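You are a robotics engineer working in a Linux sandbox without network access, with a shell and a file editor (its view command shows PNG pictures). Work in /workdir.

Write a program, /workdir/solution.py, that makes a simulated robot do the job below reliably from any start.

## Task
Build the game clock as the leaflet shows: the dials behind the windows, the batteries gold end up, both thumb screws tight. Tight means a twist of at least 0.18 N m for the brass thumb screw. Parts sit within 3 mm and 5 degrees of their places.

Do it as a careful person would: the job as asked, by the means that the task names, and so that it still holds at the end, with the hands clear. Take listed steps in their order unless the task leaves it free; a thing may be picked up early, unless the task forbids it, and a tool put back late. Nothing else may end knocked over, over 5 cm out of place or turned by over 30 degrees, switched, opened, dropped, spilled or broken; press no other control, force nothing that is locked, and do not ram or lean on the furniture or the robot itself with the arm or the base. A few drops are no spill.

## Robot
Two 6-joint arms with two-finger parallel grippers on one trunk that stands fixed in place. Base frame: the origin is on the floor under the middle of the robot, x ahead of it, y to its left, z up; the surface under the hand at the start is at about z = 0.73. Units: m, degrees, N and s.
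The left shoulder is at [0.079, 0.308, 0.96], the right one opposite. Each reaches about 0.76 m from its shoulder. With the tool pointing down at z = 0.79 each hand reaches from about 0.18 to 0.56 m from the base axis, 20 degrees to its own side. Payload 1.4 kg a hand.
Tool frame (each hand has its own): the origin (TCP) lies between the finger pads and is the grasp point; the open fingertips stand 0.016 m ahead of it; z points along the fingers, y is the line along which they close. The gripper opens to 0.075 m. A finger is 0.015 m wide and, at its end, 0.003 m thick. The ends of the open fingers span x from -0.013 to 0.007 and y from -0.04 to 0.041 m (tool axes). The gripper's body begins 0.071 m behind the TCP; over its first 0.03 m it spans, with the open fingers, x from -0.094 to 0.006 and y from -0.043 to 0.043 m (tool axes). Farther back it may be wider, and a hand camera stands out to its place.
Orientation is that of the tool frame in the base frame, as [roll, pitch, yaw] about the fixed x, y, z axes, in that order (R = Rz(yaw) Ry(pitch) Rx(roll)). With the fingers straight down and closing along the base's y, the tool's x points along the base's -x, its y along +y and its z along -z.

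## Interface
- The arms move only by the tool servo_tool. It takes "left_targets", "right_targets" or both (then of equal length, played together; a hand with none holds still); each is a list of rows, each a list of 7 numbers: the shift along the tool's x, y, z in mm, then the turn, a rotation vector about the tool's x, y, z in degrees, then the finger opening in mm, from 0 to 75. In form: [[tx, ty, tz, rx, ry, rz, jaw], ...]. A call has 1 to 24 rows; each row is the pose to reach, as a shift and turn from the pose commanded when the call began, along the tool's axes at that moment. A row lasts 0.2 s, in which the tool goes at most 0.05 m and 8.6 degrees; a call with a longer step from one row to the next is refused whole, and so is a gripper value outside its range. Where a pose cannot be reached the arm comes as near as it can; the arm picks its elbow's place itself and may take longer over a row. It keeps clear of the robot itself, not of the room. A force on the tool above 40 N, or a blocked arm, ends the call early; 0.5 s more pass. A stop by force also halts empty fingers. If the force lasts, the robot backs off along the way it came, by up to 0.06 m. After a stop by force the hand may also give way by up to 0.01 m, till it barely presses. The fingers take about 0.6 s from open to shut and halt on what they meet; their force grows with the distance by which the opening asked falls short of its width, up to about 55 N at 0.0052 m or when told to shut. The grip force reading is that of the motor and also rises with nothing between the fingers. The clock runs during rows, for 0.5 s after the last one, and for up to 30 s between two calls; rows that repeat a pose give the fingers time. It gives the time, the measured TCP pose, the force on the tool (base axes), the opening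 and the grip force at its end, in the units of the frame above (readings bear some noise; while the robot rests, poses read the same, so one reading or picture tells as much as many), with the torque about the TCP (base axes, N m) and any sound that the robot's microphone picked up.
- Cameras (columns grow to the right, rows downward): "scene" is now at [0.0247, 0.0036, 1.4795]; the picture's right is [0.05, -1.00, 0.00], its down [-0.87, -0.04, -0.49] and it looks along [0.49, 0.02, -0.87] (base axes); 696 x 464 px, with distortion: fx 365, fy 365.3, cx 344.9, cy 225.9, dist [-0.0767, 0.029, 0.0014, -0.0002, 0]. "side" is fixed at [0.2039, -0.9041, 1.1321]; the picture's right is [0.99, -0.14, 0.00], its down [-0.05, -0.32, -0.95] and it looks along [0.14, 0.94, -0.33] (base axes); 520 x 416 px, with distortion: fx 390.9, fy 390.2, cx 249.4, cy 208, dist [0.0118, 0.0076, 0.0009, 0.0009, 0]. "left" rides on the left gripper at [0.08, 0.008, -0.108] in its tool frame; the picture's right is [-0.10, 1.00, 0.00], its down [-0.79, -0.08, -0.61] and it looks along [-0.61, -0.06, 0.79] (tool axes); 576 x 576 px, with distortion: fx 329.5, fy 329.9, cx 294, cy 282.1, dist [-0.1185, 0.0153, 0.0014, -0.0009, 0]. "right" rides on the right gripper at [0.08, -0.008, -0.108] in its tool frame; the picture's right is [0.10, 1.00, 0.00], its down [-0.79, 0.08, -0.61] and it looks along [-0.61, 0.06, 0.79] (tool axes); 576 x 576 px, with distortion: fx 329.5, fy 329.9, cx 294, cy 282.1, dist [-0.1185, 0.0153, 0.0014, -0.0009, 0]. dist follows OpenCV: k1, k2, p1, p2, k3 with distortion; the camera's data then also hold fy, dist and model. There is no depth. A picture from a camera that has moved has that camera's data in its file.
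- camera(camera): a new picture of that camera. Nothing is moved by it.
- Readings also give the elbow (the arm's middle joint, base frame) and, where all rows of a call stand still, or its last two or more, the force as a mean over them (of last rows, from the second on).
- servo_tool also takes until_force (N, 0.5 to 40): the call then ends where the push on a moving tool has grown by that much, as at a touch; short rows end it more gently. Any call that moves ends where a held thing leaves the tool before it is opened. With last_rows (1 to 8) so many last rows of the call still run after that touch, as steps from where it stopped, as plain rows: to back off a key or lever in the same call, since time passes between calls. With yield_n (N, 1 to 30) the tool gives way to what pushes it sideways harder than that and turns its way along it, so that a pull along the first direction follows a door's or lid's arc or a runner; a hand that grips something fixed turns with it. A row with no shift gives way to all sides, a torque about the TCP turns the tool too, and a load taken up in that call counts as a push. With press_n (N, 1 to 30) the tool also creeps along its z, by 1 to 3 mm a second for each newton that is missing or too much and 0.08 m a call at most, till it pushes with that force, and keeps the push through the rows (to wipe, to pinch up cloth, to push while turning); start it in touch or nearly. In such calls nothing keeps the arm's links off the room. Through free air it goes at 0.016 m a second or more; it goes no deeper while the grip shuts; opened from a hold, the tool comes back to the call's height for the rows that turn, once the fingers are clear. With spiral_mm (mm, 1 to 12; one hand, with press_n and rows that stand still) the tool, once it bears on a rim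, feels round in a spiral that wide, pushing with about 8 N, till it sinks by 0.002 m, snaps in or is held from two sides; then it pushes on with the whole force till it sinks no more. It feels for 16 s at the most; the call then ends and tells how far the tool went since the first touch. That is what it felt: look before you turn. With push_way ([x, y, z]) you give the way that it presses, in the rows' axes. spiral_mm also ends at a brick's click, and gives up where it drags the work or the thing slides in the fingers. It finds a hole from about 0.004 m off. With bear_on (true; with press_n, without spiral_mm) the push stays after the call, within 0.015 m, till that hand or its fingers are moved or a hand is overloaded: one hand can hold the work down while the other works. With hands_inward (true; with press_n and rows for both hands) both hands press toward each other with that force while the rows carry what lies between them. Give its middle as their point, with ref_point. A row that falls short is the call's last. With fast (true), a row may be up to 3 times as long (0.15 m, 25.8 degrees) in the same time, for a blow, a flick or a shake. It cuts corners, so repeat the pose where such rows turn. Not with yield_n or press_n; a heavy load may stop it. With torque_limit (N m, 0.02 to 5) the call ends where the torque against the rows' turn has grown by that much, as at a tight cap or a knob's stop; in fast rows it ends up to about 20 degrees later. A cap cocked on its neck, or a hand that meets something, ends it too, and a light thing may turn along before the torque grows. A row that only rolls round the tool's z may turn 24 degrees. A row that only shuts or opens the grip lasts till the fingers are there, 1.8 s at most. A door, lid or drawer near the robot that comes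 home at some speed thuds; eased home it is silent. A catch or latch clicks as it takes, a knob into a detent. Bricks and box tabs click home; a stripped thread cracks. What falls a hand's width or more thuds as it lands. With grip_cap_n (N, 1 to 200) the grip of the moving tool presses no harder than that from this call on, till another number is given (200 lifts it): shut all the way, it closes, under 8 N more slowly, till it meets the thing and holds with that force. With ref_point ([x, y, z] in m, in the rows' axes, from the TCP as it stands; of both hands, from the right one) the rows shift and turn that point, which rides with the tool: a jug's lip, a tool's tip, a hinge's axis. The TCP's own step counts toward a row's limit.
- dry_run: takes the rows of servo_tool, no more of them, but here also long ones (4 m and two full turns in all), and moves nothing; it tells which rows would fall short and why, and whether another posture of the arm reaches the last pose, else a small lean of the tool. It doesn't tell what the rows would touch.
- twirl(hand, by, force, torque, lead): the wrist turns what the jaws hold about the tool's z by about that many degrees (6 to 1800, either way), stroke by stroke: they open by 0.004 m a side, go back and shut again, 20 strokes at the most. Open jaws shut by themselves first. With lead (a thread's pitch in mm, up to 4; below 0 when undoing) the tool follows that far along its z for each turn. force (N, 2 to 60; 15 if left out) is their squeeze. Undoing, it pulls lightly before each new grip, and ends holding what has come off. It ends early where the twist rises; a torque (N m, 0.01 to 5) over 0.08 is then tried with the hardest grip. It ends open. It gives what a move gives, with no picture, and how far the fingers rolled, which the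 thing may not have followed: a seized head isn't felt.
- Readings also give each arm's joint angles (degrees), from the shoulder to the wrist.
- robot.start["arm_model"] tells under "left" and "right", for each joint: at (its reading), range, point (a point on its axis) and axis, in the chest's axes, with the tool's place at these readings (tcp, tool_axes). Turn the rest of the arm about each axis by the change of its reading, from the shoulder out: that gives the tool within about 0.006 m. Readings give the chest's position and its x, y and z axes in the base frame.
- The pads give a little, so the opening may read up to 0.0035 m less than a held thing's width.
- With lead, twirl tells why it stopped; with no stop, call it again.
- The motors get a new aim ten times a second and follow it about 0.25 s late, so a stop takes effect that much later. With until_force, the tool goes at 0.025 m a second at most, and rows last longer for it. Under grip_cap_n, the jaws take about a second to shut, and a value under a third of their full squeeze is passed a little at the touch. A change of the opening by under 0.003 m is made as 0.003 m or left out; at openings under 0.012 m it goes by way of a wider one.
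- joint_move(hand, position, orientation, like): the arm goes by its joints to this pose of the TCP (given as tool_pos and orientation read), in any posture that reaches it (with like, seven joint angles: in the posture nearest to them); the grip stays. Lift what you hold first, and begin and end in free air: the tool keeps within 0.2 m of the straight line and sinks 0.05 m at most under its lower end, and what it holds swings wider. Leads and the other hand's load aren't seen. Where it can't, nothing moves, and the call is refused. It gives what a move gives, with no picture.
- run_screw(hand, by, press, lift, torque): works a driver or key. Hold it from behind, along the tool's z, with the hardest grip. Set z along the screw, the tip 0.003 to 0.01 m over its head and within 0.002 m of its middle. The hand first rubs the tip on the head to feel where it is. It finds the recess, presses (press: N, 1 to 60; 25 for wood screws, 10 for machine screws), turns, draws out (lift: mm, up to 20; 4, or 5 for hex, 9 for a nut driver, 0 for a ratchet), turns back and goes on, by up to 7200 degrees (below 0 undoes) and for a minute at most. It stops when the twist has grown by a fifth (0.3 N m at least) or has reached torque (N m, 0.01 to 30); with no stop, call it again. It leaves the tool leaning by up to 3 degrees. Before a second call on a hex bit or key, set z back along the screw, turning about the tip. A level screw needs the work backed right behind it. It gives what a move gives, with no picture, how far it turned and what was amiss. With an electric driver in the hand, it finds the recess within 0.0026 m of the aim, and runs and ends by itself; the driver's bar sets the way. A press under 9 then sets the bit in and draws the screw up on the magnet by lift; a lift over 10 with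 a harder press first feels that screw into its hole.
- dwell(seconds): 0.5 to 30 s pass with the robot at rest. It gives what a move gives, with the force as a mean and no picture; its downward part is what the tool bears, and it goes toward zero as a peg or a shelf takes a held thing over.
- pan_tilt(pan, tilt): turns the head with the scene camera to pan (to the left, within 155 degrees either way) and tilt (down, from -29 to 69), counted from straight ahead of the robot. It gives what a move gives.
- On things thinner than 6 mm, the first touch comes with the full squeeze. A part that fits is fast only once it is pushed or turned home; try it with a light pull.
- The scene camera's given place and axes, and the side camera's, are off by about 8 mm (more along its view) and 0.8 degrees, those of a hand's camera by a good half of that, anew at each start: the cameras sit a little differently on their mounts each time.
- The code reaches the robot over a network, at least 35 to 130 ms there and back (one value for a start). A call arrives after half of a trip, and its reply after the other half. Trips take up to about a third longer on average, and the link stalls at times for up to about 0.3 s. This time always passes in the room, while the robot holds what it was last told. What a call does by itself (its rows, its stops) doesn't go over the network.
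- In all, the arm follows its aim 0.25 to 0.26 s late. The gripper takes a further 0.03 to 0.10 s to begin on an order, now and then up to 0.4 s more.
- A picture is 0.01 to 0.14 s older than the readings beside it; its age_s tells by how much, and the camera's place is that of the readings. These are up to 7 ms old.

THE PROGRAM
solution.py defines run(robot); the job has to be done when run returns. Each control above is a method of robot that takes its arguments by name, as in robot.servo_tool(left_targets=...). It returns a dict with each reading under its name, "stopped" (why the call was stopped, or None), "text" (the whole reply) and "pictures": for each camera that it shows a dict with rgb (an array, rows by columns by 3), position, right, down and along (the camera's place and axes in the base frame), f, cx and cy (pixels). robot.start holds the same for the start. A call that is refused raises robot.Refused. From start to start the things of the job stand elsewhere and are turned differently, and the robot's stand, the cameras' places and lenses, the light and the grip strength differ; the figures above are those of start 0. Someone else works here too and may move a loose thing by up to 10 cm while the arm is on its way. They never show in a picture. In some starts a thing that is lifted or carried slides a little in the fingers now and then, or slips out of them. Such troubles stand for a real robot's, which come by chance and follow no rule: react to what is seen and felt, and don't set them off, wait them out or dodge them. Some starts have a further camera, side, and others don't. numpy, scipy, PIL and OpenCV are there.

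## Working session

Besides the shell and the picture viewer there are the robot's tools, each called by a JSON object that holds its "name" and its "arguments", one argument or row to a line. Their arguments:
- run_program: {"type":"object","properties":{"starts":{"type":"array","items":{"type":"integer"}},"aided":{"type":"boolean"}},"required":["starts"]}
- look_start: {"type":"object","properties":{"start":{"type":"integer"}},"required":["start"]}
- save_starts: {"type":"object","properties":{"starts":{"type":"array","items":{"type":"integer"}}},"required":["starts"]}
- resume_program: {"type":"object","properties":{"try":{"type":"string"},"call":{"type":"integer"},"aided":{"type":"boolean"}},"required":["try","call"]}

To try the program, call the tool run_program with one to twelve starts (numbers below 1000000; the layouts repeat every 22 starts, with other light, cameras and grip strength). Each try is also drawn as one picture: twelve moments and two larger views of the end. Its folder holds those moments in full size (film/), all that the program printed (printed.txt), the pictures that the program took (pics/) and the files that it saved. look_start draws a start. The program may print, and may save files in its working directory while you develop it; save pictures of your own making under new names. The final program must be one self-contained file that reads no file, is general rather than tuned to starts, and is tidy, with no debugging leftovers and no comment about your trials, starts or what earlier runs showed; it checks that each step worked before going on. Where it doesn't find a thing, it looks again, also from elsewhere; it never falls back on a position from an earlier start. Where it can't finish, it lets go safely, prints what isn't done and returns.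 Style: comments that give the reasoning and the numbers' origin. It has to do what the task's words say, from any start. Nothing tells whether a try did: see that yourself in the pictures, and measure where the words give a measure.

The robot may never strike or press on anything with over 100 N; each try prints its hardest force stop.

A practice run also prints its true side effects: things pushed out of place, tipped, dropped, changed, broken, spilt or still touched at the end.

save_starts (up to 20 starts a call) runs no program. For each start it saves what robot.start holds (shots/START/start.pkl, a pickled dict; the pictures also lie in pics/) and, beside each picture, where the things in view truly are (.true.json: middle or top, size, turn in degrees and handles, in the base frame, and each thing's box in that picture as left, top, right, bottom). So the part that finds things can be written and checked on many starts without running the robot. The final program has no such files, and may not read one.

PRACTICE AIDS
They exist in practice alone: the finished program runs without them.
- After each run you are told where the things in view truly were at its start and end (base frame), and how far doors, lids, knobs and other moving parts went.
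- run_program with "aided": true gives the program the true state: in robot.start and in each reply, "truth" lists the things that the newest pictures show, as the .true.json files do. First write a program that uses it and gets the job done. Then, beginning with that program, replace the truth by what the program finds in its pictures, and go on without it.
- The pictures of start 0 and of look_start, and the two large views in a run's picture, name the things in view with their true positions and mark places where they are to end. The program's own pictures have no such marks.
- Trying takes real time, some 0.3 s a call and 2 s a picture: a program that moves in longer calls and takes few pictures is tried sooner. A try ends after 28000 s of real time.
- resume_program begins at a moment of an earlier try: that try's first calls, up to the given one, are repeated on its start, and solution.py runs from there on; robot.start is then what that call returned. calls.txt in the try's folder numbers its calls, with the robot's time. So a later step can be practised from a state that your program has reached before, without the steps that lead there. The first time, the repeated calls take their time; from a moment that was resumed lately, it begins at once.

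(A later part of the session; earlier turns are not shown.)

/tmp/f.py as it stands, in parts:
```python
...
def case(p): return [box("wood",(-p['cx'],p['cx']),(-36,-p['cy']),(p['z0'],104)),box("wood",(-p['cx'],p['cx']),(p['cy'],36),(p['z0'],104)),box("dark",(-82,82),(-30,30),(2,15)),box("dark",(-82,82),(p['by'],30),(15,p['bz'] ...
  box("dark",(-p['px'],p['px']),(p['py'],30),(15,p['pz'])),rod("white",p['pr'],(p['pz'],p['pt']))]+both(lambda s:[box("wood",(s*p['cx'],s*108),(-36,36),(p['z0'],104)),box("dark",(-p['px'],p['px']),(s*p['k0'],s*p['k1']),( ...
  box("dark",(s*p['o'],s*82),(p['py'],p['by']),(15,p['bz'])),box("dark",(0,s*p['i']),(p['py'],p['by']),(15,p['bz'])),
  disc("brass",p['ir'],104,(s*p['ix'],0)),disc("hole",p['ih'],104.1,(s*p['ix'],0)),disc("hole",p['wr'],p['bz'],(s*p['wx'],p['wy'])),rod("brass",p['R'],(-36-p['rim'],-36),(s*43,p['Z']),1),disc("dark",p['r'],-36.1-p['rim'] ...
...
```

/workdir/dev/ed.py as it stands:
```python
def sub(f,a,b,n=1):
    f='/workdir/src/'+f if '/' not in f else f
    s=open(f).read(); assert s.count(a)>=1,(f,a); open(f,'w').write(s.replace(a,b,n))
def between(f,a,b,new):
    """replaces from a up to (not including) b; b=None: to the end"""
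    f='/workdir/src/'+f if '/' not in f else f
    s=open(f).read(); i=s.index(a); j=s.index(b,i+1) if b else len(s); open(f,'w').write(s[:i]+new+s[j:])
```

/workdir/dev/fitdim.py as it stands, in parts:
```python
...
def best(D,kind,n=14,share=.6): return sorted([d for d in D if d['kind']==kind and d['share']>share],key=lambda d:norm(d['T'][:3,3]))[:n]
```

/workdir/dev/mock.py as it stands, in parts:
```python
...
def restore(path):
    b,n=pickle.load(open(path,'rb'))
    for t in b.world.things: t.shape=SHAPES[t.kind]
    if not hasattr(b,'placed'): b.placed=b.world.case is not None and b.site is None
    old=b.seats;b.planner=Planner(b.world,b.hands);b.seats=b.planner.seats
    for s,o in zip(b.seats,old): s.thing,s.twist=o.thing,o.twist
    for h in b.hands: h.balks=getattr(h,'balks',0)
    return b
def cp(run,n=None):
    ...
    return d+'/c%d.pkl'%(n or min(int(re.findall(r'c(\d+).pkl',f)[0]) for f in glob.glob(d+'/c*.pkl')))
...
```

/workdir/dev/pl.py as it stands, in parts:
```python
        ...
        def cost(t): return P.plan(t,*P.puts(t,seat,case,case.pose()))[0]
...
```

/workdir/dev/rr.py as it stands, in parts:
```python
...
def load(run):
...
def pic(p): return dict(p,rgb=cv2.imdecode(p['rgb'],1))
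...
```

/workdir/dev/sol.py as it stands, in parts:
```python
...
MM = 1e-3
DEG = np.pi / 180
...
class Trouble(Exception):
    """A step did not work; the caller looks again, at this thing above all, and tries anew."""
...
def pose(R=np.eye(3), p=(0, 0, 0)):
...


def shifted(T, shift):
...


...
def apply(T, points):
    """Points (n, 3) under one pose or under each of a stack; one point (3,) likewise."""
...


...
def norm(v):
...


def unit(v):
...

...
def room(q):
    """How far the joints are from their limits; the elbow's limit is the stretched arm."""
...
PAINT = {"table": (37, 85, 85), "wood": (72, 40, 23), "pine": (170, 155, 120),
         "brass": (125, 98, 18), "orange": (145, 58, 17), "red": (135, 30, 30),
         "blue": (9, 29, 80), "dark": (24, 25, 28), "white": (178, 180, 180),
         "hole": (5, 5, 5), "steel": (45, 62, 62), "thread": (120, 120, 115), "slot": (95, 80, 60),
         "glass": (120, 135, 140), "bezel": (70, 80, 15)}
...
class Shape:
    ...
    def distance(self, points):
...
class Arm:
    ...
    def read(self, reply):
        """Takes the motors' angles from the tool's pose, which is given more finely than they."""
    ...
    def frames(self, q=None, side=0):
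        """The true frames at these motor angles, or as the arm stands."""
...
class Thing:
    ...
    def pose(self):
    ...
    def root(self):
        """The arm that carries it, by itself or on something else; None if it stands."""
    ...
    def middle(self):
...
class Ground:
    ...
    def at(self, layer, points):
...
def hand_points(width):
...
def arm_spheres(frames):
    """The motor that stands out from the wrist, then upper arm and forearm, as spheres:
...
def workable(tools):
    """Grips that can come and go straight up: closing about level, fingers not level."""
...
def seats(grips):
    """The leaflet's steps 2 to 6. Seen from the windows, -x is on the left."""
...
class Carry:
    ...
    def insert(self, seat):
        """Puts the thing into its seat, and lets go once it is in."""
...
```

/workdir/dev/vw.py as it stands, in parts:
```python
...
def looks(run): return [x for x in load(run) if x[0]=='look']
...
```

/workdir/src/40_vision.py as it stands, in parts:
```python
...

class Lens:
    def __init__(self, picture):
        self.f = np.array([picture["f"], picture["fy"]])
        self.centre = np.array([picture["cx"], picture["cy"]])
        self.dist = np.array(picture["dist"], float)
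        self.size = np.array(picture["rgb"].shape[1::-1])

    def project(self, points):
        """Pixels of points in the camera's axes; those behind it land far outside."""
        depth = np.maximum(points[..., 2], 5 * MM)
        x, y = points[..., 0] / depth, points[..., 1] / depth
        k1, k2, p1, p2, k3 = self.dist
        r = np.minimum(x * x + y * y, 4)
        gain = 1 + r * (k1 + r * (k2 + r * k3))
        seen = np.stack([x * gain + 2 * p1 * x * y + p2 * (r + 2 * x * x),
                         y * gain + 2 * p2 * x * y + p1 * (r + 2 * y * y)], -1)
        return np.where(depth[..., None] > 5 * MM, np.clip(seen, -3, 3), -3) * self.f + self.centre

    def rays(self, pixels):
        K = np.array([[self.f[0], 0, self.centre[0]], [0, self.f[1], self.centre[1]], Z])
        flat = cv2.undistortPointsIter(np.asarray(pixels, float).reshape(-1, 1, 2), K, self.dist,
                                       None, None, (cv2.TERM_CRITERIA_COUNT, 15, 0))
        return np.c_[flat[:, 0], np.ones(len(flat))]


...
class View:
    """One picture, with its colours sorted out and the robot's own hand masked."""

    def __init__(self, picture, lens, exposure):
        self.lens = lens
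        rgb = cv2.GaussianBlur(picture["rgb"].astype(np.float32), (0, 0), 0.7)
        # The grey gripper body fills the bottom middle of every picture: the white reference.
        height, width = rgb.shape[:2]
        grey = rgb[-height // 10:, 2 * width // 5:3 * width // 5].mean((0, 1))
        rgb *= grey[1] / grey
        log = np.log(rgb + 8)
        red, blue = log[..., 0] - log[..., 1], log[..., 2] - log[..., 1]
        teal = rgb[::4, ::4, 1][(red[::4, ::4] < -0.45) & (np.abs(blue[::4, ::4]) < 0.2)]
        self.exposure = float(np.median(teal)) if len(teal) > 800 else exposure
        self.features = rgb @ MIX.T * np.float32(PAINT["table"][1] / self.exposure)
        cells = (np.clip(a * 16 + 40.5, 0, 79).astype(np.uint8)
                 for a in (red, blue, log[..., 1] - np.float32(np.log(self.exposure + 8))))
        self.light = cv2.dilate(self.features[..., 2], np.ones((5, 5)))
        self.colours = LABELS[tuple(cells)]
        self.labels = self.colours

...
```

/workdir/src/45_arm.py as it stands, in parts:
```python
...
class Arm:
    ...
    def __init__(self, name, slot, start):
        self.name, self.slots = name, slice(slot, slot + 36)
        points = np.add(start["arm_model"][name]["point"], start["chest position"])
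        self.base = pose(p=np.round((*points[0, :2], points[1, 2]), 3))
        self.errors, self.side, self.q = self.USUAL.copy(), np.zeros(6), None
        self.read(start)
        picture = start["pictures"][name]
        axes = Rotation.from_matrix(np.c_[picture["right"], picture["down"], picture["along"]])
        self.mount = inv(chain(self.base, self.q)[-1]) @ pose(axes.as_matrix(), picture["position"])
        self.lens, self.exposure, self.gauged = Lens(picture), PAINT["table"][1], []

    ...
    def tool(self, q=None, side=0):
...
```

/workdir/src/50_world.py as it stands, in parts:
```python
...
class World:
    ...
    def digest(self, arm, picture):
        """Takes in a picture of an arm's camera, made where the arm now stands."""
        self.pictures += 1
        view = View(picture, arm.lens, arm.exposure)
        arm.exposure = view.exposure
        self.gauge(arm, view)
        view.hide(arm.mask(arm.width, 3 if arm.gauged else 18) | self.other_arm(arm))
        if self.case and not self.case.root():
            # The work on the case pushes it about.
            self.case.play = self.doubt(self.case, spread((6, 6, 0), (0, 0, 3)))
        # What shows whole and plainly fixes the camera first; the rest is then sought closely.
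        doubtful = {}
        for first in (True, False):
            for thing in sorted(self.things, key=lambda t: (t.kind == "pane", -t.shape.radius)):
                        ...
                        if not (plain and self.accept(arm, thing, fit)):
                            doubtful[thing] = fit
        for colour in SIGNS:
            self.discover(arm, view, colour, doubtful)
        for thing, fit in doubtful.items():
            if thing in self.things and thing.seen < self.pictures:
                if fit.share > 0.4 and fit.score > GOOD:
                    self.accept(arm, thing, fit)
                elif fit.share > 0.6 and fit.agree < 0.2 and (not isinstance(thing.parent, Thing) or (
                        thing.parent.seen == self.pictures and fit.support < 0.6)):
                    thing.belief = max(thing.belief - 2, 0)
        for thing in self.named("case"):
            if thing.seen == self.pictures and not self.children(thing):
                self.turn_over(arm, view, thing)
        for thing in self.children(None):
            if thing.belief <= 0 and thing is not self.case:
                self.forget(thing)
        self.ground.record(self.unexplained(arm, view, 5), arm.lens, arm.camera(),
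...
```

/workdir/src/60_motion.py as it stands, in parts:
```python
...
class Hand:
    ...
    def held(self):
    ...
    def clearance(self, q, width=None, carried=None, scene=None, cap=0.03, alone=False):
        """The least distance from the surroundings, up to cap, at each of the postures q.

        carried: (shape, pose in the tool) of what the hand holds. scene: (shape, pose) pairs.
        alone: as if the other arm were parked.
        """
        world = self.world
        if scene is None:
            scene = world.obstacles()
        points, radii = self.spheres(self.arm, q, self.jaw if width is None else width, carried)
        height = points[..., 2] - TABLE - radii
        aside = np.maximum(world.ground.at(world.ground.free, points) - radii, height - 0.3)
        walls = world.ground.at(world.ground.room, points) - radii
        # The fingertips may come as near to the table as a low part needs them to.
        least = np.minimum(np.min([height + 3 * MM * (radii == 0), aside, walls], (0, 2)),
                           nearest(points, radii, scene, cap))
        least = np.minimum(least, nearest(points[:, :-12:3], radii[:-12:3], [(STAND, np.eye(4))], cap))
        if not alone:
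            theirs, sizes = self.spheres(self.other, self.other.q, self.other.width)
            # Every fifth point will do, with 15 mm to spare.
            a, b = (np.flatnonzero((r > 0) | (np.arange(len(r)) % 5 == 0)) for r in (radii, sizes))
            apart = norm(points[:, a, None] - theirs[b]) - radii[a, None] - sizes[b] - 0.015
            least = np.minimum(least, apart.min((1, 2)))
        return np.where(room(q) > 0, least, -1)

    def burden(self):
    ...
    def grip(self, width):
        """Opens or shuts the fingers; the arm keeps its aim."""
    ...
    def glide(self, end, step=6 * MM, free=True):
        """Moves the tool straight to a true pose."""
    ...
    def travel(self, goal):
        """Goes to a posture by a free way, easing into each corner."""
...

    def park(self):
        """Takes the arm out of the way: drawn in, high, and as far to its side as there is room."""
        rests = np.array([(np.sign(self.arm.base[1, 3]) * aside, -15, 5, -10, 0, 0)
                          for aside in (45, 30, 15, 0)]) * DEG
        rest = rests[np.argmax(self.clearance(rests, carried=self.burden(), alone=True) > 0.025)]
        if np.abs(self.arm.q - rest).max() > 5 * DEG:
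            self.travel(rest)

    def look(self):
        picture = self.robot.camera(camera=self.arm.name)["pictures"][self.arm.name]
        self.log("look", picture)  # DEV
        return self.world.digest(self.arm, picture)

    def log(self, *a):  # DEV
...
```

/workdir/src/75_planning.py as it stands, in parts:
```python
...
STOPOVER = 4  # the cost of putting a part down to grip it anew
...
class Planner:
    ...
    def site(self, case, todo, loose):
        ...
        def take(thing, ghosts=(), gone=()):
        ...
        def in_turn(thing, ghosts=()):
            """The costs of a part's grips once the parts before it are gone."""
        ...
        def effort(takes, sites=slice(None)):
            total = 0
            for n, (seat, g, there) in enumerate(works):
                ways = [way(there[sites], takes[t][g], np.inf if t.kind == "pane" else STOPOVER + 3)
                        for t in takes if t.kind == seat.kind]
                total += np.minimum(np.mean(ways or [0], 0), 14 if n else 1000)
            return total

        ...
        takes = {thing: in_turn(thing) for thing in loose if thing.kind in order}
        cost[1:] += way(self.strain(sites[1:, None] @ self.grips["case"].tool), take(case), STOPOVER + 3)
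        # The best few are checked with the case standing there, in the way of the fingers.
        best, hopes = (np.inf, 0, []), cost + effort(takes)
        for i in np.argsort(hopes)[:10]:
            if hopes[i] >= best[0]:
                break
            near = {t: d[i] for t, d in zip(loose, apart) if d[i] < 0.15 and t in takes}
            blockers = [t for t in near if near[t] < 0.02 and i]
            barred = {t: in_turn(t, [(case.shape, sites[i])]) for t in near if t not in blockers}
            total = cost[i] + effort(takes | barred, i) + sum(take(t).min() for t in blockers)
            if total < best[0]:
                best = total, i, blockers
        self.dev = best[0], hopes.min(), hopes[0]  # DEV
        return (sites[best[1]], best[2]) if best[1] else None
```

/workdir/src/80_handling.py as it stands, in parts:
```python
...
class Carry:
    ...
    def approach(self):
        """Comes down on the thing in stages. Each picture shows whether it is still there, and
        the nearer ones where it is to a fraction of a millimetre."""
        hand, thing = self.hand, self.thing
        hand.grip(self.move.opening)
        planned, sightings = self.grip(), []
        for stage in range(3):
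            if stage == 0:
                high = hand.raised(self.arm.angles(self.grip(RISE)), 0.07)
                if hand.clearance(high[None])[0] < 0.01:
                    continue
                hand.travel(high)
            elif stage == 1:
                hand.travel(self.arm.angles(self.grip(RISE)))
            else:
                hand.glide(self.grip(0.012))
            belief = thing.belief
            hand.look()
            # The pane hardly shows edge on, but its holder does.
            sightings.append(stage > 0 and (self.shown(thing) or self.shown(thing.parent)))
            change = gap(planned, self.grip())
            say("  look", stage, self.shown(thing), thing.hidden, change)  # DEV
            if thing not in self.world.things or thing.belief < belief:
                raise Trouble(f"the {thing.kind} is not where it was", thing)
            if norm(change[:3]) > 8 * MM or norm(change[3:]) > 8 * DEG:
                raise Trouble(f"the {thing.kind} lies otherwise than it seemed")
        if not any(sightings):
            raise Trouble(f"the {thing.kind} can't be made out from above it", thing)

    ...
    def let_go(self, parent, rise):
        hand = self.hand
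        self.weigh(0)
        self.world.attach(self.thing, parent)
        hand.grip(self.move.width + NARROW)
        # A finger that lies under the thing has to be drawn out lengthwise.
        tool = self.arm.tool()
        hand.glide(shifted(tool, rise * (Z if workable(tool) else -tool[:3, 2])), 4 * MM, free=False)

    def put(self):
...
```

```bash
cd /workdir/dev; python - <<'EOF'
from mock import *
L=load('032_start8')
for i,x in enumerate(L):
    if x[0]=='read' and x[1]['stopped'] and 'force' in x[1]['stopped']:
        print(x[1]['text'][:420]);
        for y in L[i-4:i+1]:
            if y[0]=='read': print({k[6:]:v for k,v in y[1].items() if k.startswith('right') and k[6:] in('tool_pos','orientation','contact_force','joint angles','width')})
        snap=[y for y in L[:i] if y[0]=='look'][-1];arms,things,*_=pickle.loads(snap[4]);a=arms[1];a.read(x[1])
        fr=a.frames();pts=np.vstack([apply(fr[-1],hand_points(a.width)),arm_spheres(fr)[0]]);rad=np.r_[HAND_RADII,arm_spheres(fr)[1]]
        for t in things+[None]:
            sh,T=(SHAPES[t.kind],t.pose()) if t else (STAND,np.eye(4))
            d=sh.distance(apply(inv(T),pts))-rad
            if t is None: d=d[:-12]
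            if d.min()<.02: print(t and t.kind,round(d.min()*1000,1),apply(inv(fr[-1]),pts[d.argmin()])*1000)
        print('table',(pts[:,2]-rad).min()-TABLE)
EOF
```

```text
time_s: 898.4
left_tool_pos: [0.2174, 0.4564, 1.0771]
left_orientation: [-180.0, 20.2, -135.1]
left_contact_force: [0.5, -0.1, 0.1]
left_ft_torque: [-0.05, -0.01, 0.01]
left_width: 0.0303
left_grip_force: 0.1
left_joint angles: [-44.8, -15.3, 0.0, 95.0, 80.2, 90.0, 0.1]
left_elbow: [0.0249, 0.2649, 1.2149]
right_tool_pos: [0.2247, -0.1103, 0.7802]
right_orientation: [162.1, 31.1, -117.7]
right_contact_force: [-0.3, -
{'tool_pos': [0.2245, -0.11, 0.7785], 'orientation': [163.6, 30.9, -115.9], 'contact_force': [-1.2, -5.3, 20.1], 'width': 0.0393, 'joint angles': [34.7, 10.2, 0.0, 150.8, -0.4, 60.8, -28.9]}
{'tool_pos': [0.2247, -0.1103, 0.7802], 'orientation': [162.1, 31.1, -117.7], 'contact_force': [-0.3, -1.7, 5.3], 'width': 0.0394, 'joint angles': [33.8, 10.2, 0.0, 150.7, -0.1, 59.7, -28.3]}
screw 16.3 [-94.   41.7 -52. ]
screw 7.6 [  6.5 -19.7  16. ]
None 1.9 [  90.   -0. -120.]
table 0.022195335945599526
```

```bash
cd /workdir/dev; python vw.py 032_start8 130 131 q >/dev/null; ls ../runs/032_start8/film | tr '\n' ' '; python -c "
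import cv2,numpy as np,glob
im=cv2.imread('/workdir/v/a.png');f=cv2.imread(sorted(glob.glob('/workdir/runs/032_start8/film/*'))[10]);f=cv2.resize(f,(int(f.shape[1]*480/f.shape[0]),480))
cv2.imwrite('/workdir/v/a.png',cv2.resize(np.hstack([im,f]),None,fx=.75,fy=.75,interpolation=cv2.INTER_AREA))"
```

```text
00_0s.png 01_46s.png 02_91s.png 03_123s.png 04_178s.png 05_252s.png 06_347s.png 07_487s.png 08_668s.png 09_781s.png 10_917s.png 11_1027s.png 
```

View /workdir/v/a.png

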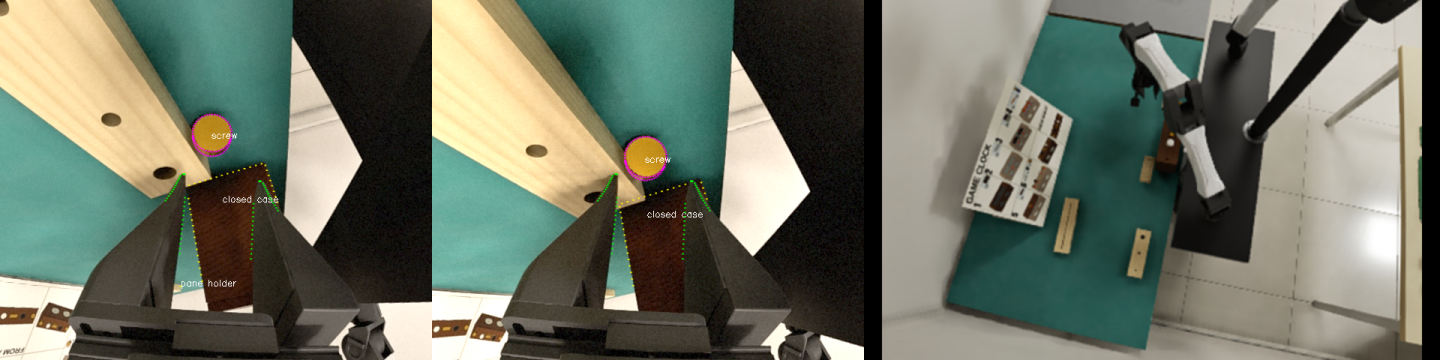

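```bash
cd /workdir/dev; cat > tr.py <<'EOF'
"""tr.py run x y [r]: history of the things near a place (from snapshots before each look)"""
from vw import *
L=looks(sys.argv[1]);p=np.array(sys.argv[2:4],float);r=float(sys.argv[4]) if len(sys.argv)>4 else .03;last=None
for i,x in enumerate(L):
    arms,things,*_=pickle.loads(x[4])
    now=[(t.kind,t.belief) for t in things if norm(t.middle()[:2]-p)<r and not t.root()]
    if now!=last: print('after',i-1,now,end='; ')
    last=now
print()
EOF
python tr.py 032_start8 .27 -.16; for s in 2 3 5 6 7 8 9 11 12 13 14 15; do python - <<EOF
import pickle,glob,re,sys
sys.path.insert(0,'.')
from mock import *
d='/workdir/runs/032_start$s';cs=sorted(int(re.findall(r'c(\d+).pkl',f)[0]) for f in glob.glob(d+'/c*.pkl'))
print($s,[[sum(t.kind==k for t in pickle.load(open(d+'/c%d.pkl'%c,'rb'))[0].world.things) for k in('holder','rocker rest','pane holder')] for c in(cs[0],cs[len(cs)//2],cs[-1])],end=' ')
EOF
done
```

```text
after -1 []; after 1 [('holder', 1)]; after 5 [('holder', 2)]; after 9 [('holder', 3)]; after 13 [('holder', 4)]; after 113 [('holder', 2)]; after 115 [('holder', 3)]; after 116 [('holder', 4)]; after 117 [('holder', 2)]; after 118 [('holder', 3)]; after 119 [('holder', 1)]; after 121 [('holder', 2)]; after 122 [('holder', 3)]; after 123 [('holder', 1)]; after 124 [('holder', 2)]; after 125 []; after 132 [('holder', 1)]; after 133 [('holder', 2)]; after 134 [('holder', 3)]; after 135 [('holder', 4)]; 
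2 [[2, 1, 1], [2, 1, 1], [2, 1, 1]] 3 [[2, 1, 1], [2, 1, 1], [3, 1, 0]] 5 [[2, 1, 1], [2, 1, 1], [2, 1, 1]] 6 [[2, 1, 1], [2, 1, 1], [2, 1, 1]] 7 [[2, 1, 1], [2, 1, 1], [2, 1, 1]] 8 [[2, 1, 1], [2, 1, 1], [2, 1, 1]] 9 [[2, 1, 1], [2, 1, 1], [2, 1, 1]] 11 [[2, 1, 1], [2, 1, 1], [2, 1, 1]] 12 [[2, 1, 1], [2, 1, 1], [2, 1, 1]] 13 [[2, 1, 1], [2, 1, 1], [2, 1, 1]] 14 [[2, 1, 1], [2, 1, 1], [2, 1, 1]] 15 [[2, 1, 1], [2, 1, 1], [2, 1, 1]] 
```

```bash
cd /workdir/dev; python vw.py 032_start8 119 123 125 | grep -E "look|  holder old" | cut -c1-110 | uniq | awk '/look/{print;n=0;next} n++<2'; python -c "
import cv2
im=cv2.imread('/workdir/v/a.png');cv2.imwrite('/workdir/v/a.png',cv2.resize(im,None,fx=.7,fy=.7,interpolation=cv2.INTER_AREA))"
```

```text
146 looks
look 119
     holder old sc 0.60 sup 1.00 ag 0.15 sp 0.00 sh 1.00 [ 0.07  0.82  0.74  0.04 -0.02  0.11]
     holder old sc 0.60 sup 1.00 ag 0.15 sp 0.00 sh 1.00 [-0.22  1.   -0.23 -0.03  0.04  0.3 ]
look 123
     holder old sc 0.59 sup 1.00 ag 0.14 sp 0.00 sh 1.00 [-0.24  1.06  0.01  0.08  0.04  0.09]
     holder old sc 0.59 sup 1.00 ag 0.14 sp 0.00 sh 1.00 [-0.16  0.77 -0.16 -0.04  0.03  0.23]
look 125
     holder old sc 0.58 sup 0.97 ag 0.16 sp 0.00 sh 1.00 [-0.04  0.19  0.45 -0.    0.01  0.05]
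     holder old sc 0.58 sup 0.97 ag 0.16 sp 0.00 sh 1.00 [-0.23  0.78 -0.31 -0.02  0.07  0.23]
```

View /workdir/v/a.png

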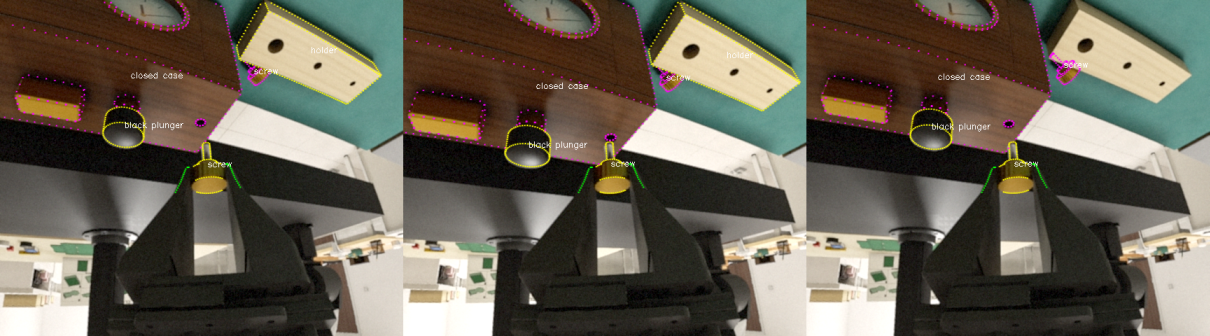

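```bash
cd /workdir/dev; python - <<'EOF'
from vw import *
for run in ('032_start8','032_start3','032_start14'):
  L=looks(run)
  for arm in ('left','right'):
    R=[]
    for x in L[:150]:
        if x[1]!=arm: continue
        rgb=cv2.GaussianBlur(pic(x[2])['rgb'].astype(np.float32),(0,0),1.5)[::3,::3];h,w=rgb.shape[:2];g=rgb[-h//10:,2*w//5:3*w//5].mean((0,1))
        l=np.log(rgb+8);m=(l[...,0]-l[...,1]<-.45)&(abs(l[...,2]-l[...,1])<.3)&(rgb[...,1]>40)
        if m.sum()<500: continue
        t=np.median(rgb[m],0);R.append(np.r_[np.log(g[[0,2]]/g[1]),np.log(t[[0,2]]/t[1]),g[1],t[1]])
    R=np.array(R);print(run,arm,len(R),'mean',R.mean(0).round(2),'sd',R.std(0).round(3),'corr',np.corrcoef(R[:,0],R[:,2])[0,1].round(2),np.corrcoef(R[:,1],R[:,3])[0,1].round(2))
EOF
```

```text
032_start8 left 85 mean [ 0.08 -0.17 -0.72 -0.12 23.5  83.74] sd [ 0.03  0.05  0.05  0.01  9.69 12.67] corr -0.27 -0.39
032_start8 right 61 mean [ 0.12 -0.17 -0.69 -0.14 20.14 81.54] sd [0.02 0.03 0.02 0.01 5.02 6.69] corr -0.2 0.1
032_start3 left 120 mean [ 0.01 -0.01 -0.86 -0.02 24.82 69.52] sd [ 0.02  0.02  0.06  0.01 10.72  8.87] corr 0.33 -0.05
032_start3 right 22 mean [ 0.06 -0.05 -0.79 -0.06 28.71 75.59] sd [ 0.02  0.03  0.06  0.01 10.82  9.64] corr 0.17 -0.53
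032_start14 left 44 mean [ 0.1  -0.13 -0.72 -0.12 36.58 86.67] sd [0.03 0.04 0.02 0.01 9.71 8.36] corr -0.09 0.1
032_start14 right 104 mean [ 0.09 -0.14 -0.74 -0.15 36.55 76.02] sd [ 0.01  0.03  0.03  0.01  6.81 12.97] corr 0.25 -0.33
```

```bash
cd /workdir/dev; cat > /tmp/e6.py <<'EOF'
import sys; sys.path.insert(0,'/workdir/dev')
from ed import *
# white balance
sub('40_vision.py','''class Lens:
    def __init__''','''class Lens:
    """A camera's optics, and what its pictures have told of its colour cast and exposure."""
    casts, exposure = (), PAINT["table"][1]

    def __init__''')
sub('40_vision.py','def __init__(self, picture, lens, exposure):','def __init__(self, picture, lens):')
sub('40_vision.py','''        rgb *= grey[1] / grey
''','''        lens.casts += (grey / grey[1],)
        rgb /= np.median(lens.casts, 0)
''')
sub('40_vision.py','''        self.exposure = float(np.median(teal)) if len(teal) > 800 else exposure
''','''        if len(teal) > 800:
            lens.exposure = float(np.median(teal))
        self.exposure = lens.exposure  # DEV
''')
sub('40_vision.py','PAINT["table"][1] / self.exposure','PAINT["table"][1] / lens.exposure')
sub('40_vision.py','np.log(self.exposure + 8)','np.log(lens.exposure + 8)')
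sub('45_arm.py','self.lens, self.exposure, self.gauged = Lens(picture), PAINT["table"][1], []','self.lens, self.gauged = Lens(picture), []')
sub('50_world.py','''        view = View(picture, arm.lens, arm.exposure)
        arm.exposure = view.exposure
''','''        view = View(picture, arm.lens)
''')
sub('50_world.py','''                elif fit.share > 0.6 and fit.agree < 0.2 and (not isinstance(thing.parent, Thing) or (
                        thing.parent.seen == self.pictures and fit.support < 0.6)):''',
'''                elif fit.share > 0.6 and fit.agree < 0.2 and fit.support < 0.65 and (
                        not isinstance(thing.parent, Thing) or thing.parent.seen == self.pictures):''')
# loads stay above the table
sub('60_motion.py','''        if not alone:
            theirs''','''        if carried:
            # A load stays above the table, in case it slips out.
            middle = apply(self.arm.tool(q) @ carried[1], carried[0].middle)
            least = np.minimum(least, np.maximum(world.ground.at(world.ground.inside, middle) / 2, 7 * MM))
        if not alone:
            theirs''')
between('60_motion.py','    def park(self):','    def look(self):','''    def park(self):
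        """Takes the arm out of the way: drawn in, high, and as far to its side as there is room.
        With a load it stays out over the table."""
        rests = np.array([(np.sign(self.arm.base[1, 3]) * aside, *bends, 0, 0) for aside in (45, 30, 15, 0)
                          for bends in [(0, 10, -25), (15, -5, -25)] * bool(self.held()) or [(-15, 5, -10)]]) * DEG
        rest = rests[np.argmax(np.minimum(self.clearance(rests, carried=self.burden(), alone=True), 0.028))]
        if np.abs(self.arm.q - rest).max() > 5 * DEG:
            self.travel(rest)

''')
sub('80_handling.py','''        hand.glide(shifted(tool, rise * (Z if workable(tool) else -tool[:3, 2])), 4 * MM, free=False)
''','''        away = shifted(tool, rise * (Z if workable(tool) else -tool[:3, 2]))
        try:
            hand.glide(away, 4 * MM, free=False)
        except Stopped:
            # The robot also stops where a finger that still brushed the thing comes off it.
            hand.glide(away, 4 * MM, free=False)
''')
sub('80_handling.py','''            belief = thing.belief
            hand.look()
            # The pane hardly''','''            belief, blocked = thing.belief, stage == 2 and self.arm.tool()[2, 3] > self.grip(0.018)[2, 3]
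            hand.look()
            if blocked:
                raise Trouble(f"something is in the way above the {thing.kind}", thing)
            # The pane hardly''')
between('75_planning.py','''            blockers = [t for t in near if near[t] < 0.02 and i]''','''            if total < best[0]:''','''            # The case may come to stand 8 mm nearer to a part than planned.
            ghosts = {t: shifted(sites[i], 8 * MM * bool(i) * unit((t.middle() - sites[i, :3, 3]) * (1, 1, 0)))
                      for t in near}
            barred = {t: in_turn(t, [(case.shape, ghosts[t])]) for t in near}
            blockers = [t for t in near if i and (near[t] < 0.02 or barred[t].min() > take(t).min() + STOPOVER + 1)]
            total = cost[i] + effort(takes | {t: barred[t] for t in near if t not in blockers}, i)
            total += sum(take(t).min() + (STOPOVER + 1) * (near[t] >= 0.02) for t in blockers)
''')
sub('75_planning.py','''                total += np.minimum(np.mean(ways or [0], 0), 14 if n else 1000)
''','''                # What can't be done here takes another move of the case, but not once that is shut.
                total += np.minimum(np.mean(ways or [0], 0), 1000 if not n else 14 if seat in self.seats[:7] else 40)
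''')
EOF
python /tmp/e6.py; cd ..; python build.py; cd dev; grep -n "exposure" rp.py vw.py mk.py sc.py | cut -c1-100 | head -3; python - <<'EOF'
from mock import *
b=restore(cp('032_start11'));h=b.hands[0]
for r in [(45,-15,5,-10),(45,0,10,-25),(45,15,-5,-25),(0,0,10,-25),(0,15,-5,-25)]: print(h.arm.tool(np.r_[r,0,0]*DEG)[:3,3],end=' ')
EOF
(python mock.py 032_start8 032_start9 032_start3 > /tmp/m1.txt &  python mock.py 032_start6 032_start5 032_start11 > /tmp/m2.txt; wait); cat /tmp/m1.txt /tmp/m2.txt | grep -E "####|Trouble|Giving|Not done|built|site|cpu|None|cost [3-9]|cost [0-9][0-9]" | cut -c1-100 | uniq -c
```

```text
rp.py:12:    im=cv2.resize(bright(rgb,view.exposure),None,fx=s,fy=s,interpolation=cv2.INTER_CUBIC)
vw.py:19:        im=cv2.resize(bright(p['rgb'],v.exposure),None,fx=k,fy=k,interpolation=cv2.INTER_CU
[0.22 0.45 1.08] [0.27 0.5  1.  ] [0.32 0.55 0.99] [0.35 0.29 1.  ] [0.42 0.29 0.99]       1 ##### 032_start8 []
      1 case left cost 4.5 None tilt 50/50 skew 0 t 189.1
      5 Trouble: there is no way to bring the screw to its place.
      1 Giving up on the screw (part 11).
      1 Not done: the screw is not in; a screw is not tight
      1 cpu 14
      1 ##### 032_start9 ['black plunger [ 1.8  1.7 -2.6] yaw 0.0 tilt -1.1 b3', 'FALSE pane holder [0.67 0.
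      1 movement right cost 4.5 None tilt 10/10 skew 0 t 84.2
      1 Trouble: the place for the case is no longer free.
      1 case right cost 4.8 None tilt 50/50 skew 0 t 127.6
      1 site (array([0.4 , 0.06]), -90, ['movement']) [24.  17.7 52.7]
      1 movement left cost 4.1 None tilt 10/10 skew 0 t 113.39999999999999
      1 Trouble: the place for the case is no longer free.
      1 case left cost 4.6 None tilt 50/50 skew 0 t 154.6
      1 site (array([0.4 , 0.06]), -90, []) [18.6 17.4 72. ]
      1 Trouble: the place for the case is no longer free.
      1 case left cost 5.1 None tilt 50/50 skew 0 t 186.39999999999998
      1 site (array([0.4 , 0.06]), -90, []) [18.6 17.4 33.4]
      1 Giving up on moving the case.
      1 Not done: the pane is not in; the movement is not in; the movement is not in; the rocker is not in; 
      1 cpu 43
      1 ##### 032_start3 ['movement [ 0.3 -3.3 -0.1] yaw 0.2 tilt 0.1 b4', 'MISS screw']
      1 site (array([0.42, 0.2 ]), 60, []) [11.1 10.8 26.9]
      5 Trouble: not found: screw.
      1 Giving up on the screw (part 11).
      1 Not done: the screw is not in; a screw is not tight
      1 cpu 23
      1 ##### 032_start6 ['MISS battery']
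      1 site (array([0.4 , 0.16]), -165, []) [14.6 13.1 48.1]
      5 Trouble: not found: battery.
      1 Giving up on the battery (part 6).
      1 Not done: the battery is not in; the top is not in; the black plunger is not in; the white plunger i
      1 cpu 31
      1 ##### 032_start5 ['MISS battery', 'MISS black plunger', 'MISS case', 'MISS holder', 'MISS movement',
      1 pane left cost 4.2 0 tilt 40/40 skew 11 t 130.7
      1 Trouble: there is no way to bring the top to its place.
      1 site None [1080.8 1080.5 1080.5]
      1 Trouble: there is no way to bring the top to its place.
      1 site None [1080.8 1080.5 1080.5]
      1 Trouble: there is no way to bring the top to its place.
      1 site None [1080.8 1080.5 1080.5]
      1 Trouble: there is no way to bring the top to its place.
      1 site None [1080.8 1080.5 1080.5]
      1 Trouble: there is no way to bring the top to its place.
      1 site None [1080.8 1080.5 1080.5]
      1 Giving up on the top (part 7).
      1 Not done: the top is not in; the black plunger is not in; the white plunger is not in; the screw is 
      1 cpu 28
      1 ##### 032_start11 ['battery [-2.3 -3.9  2. ] yaw 0.0 tilt 11.0 b1', 'MISS rocker', 'FALSE pane holde
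      1 site (array([0.34, 0.14]), 75, []) [12.1 11.1 44.6]
      5 Trouble: not found: rocker.
      1 Giving up on the rocker (part 4).
      1 Not done: the rocker is not in; the battery is not in; the battery is not in; the top is not in; the
      1 cpu 15
```

```bash
cd /workdir; ls; wc -l src/*.py
```

```text
build.py
dev
pics
runs
shots
solution.py
src
start0
v
    35 src/00_head.py
    75 src/10_geometry.py
    56 src/20_kinematics.py
   128 src/30_shapes.py
   104 src/35_parts.py
   311 src/40_vision.py
   115 src/45_arm.py
   401 src/50_world.py
    52 src/55_ground.py
   303 src/60_motion.py
   101 src/65_looking.py
   110 src/70_grips.py
   283 src/75_planning.py
   321 src/80_handling.py
   307 src/85_job.py
  2702 total
```

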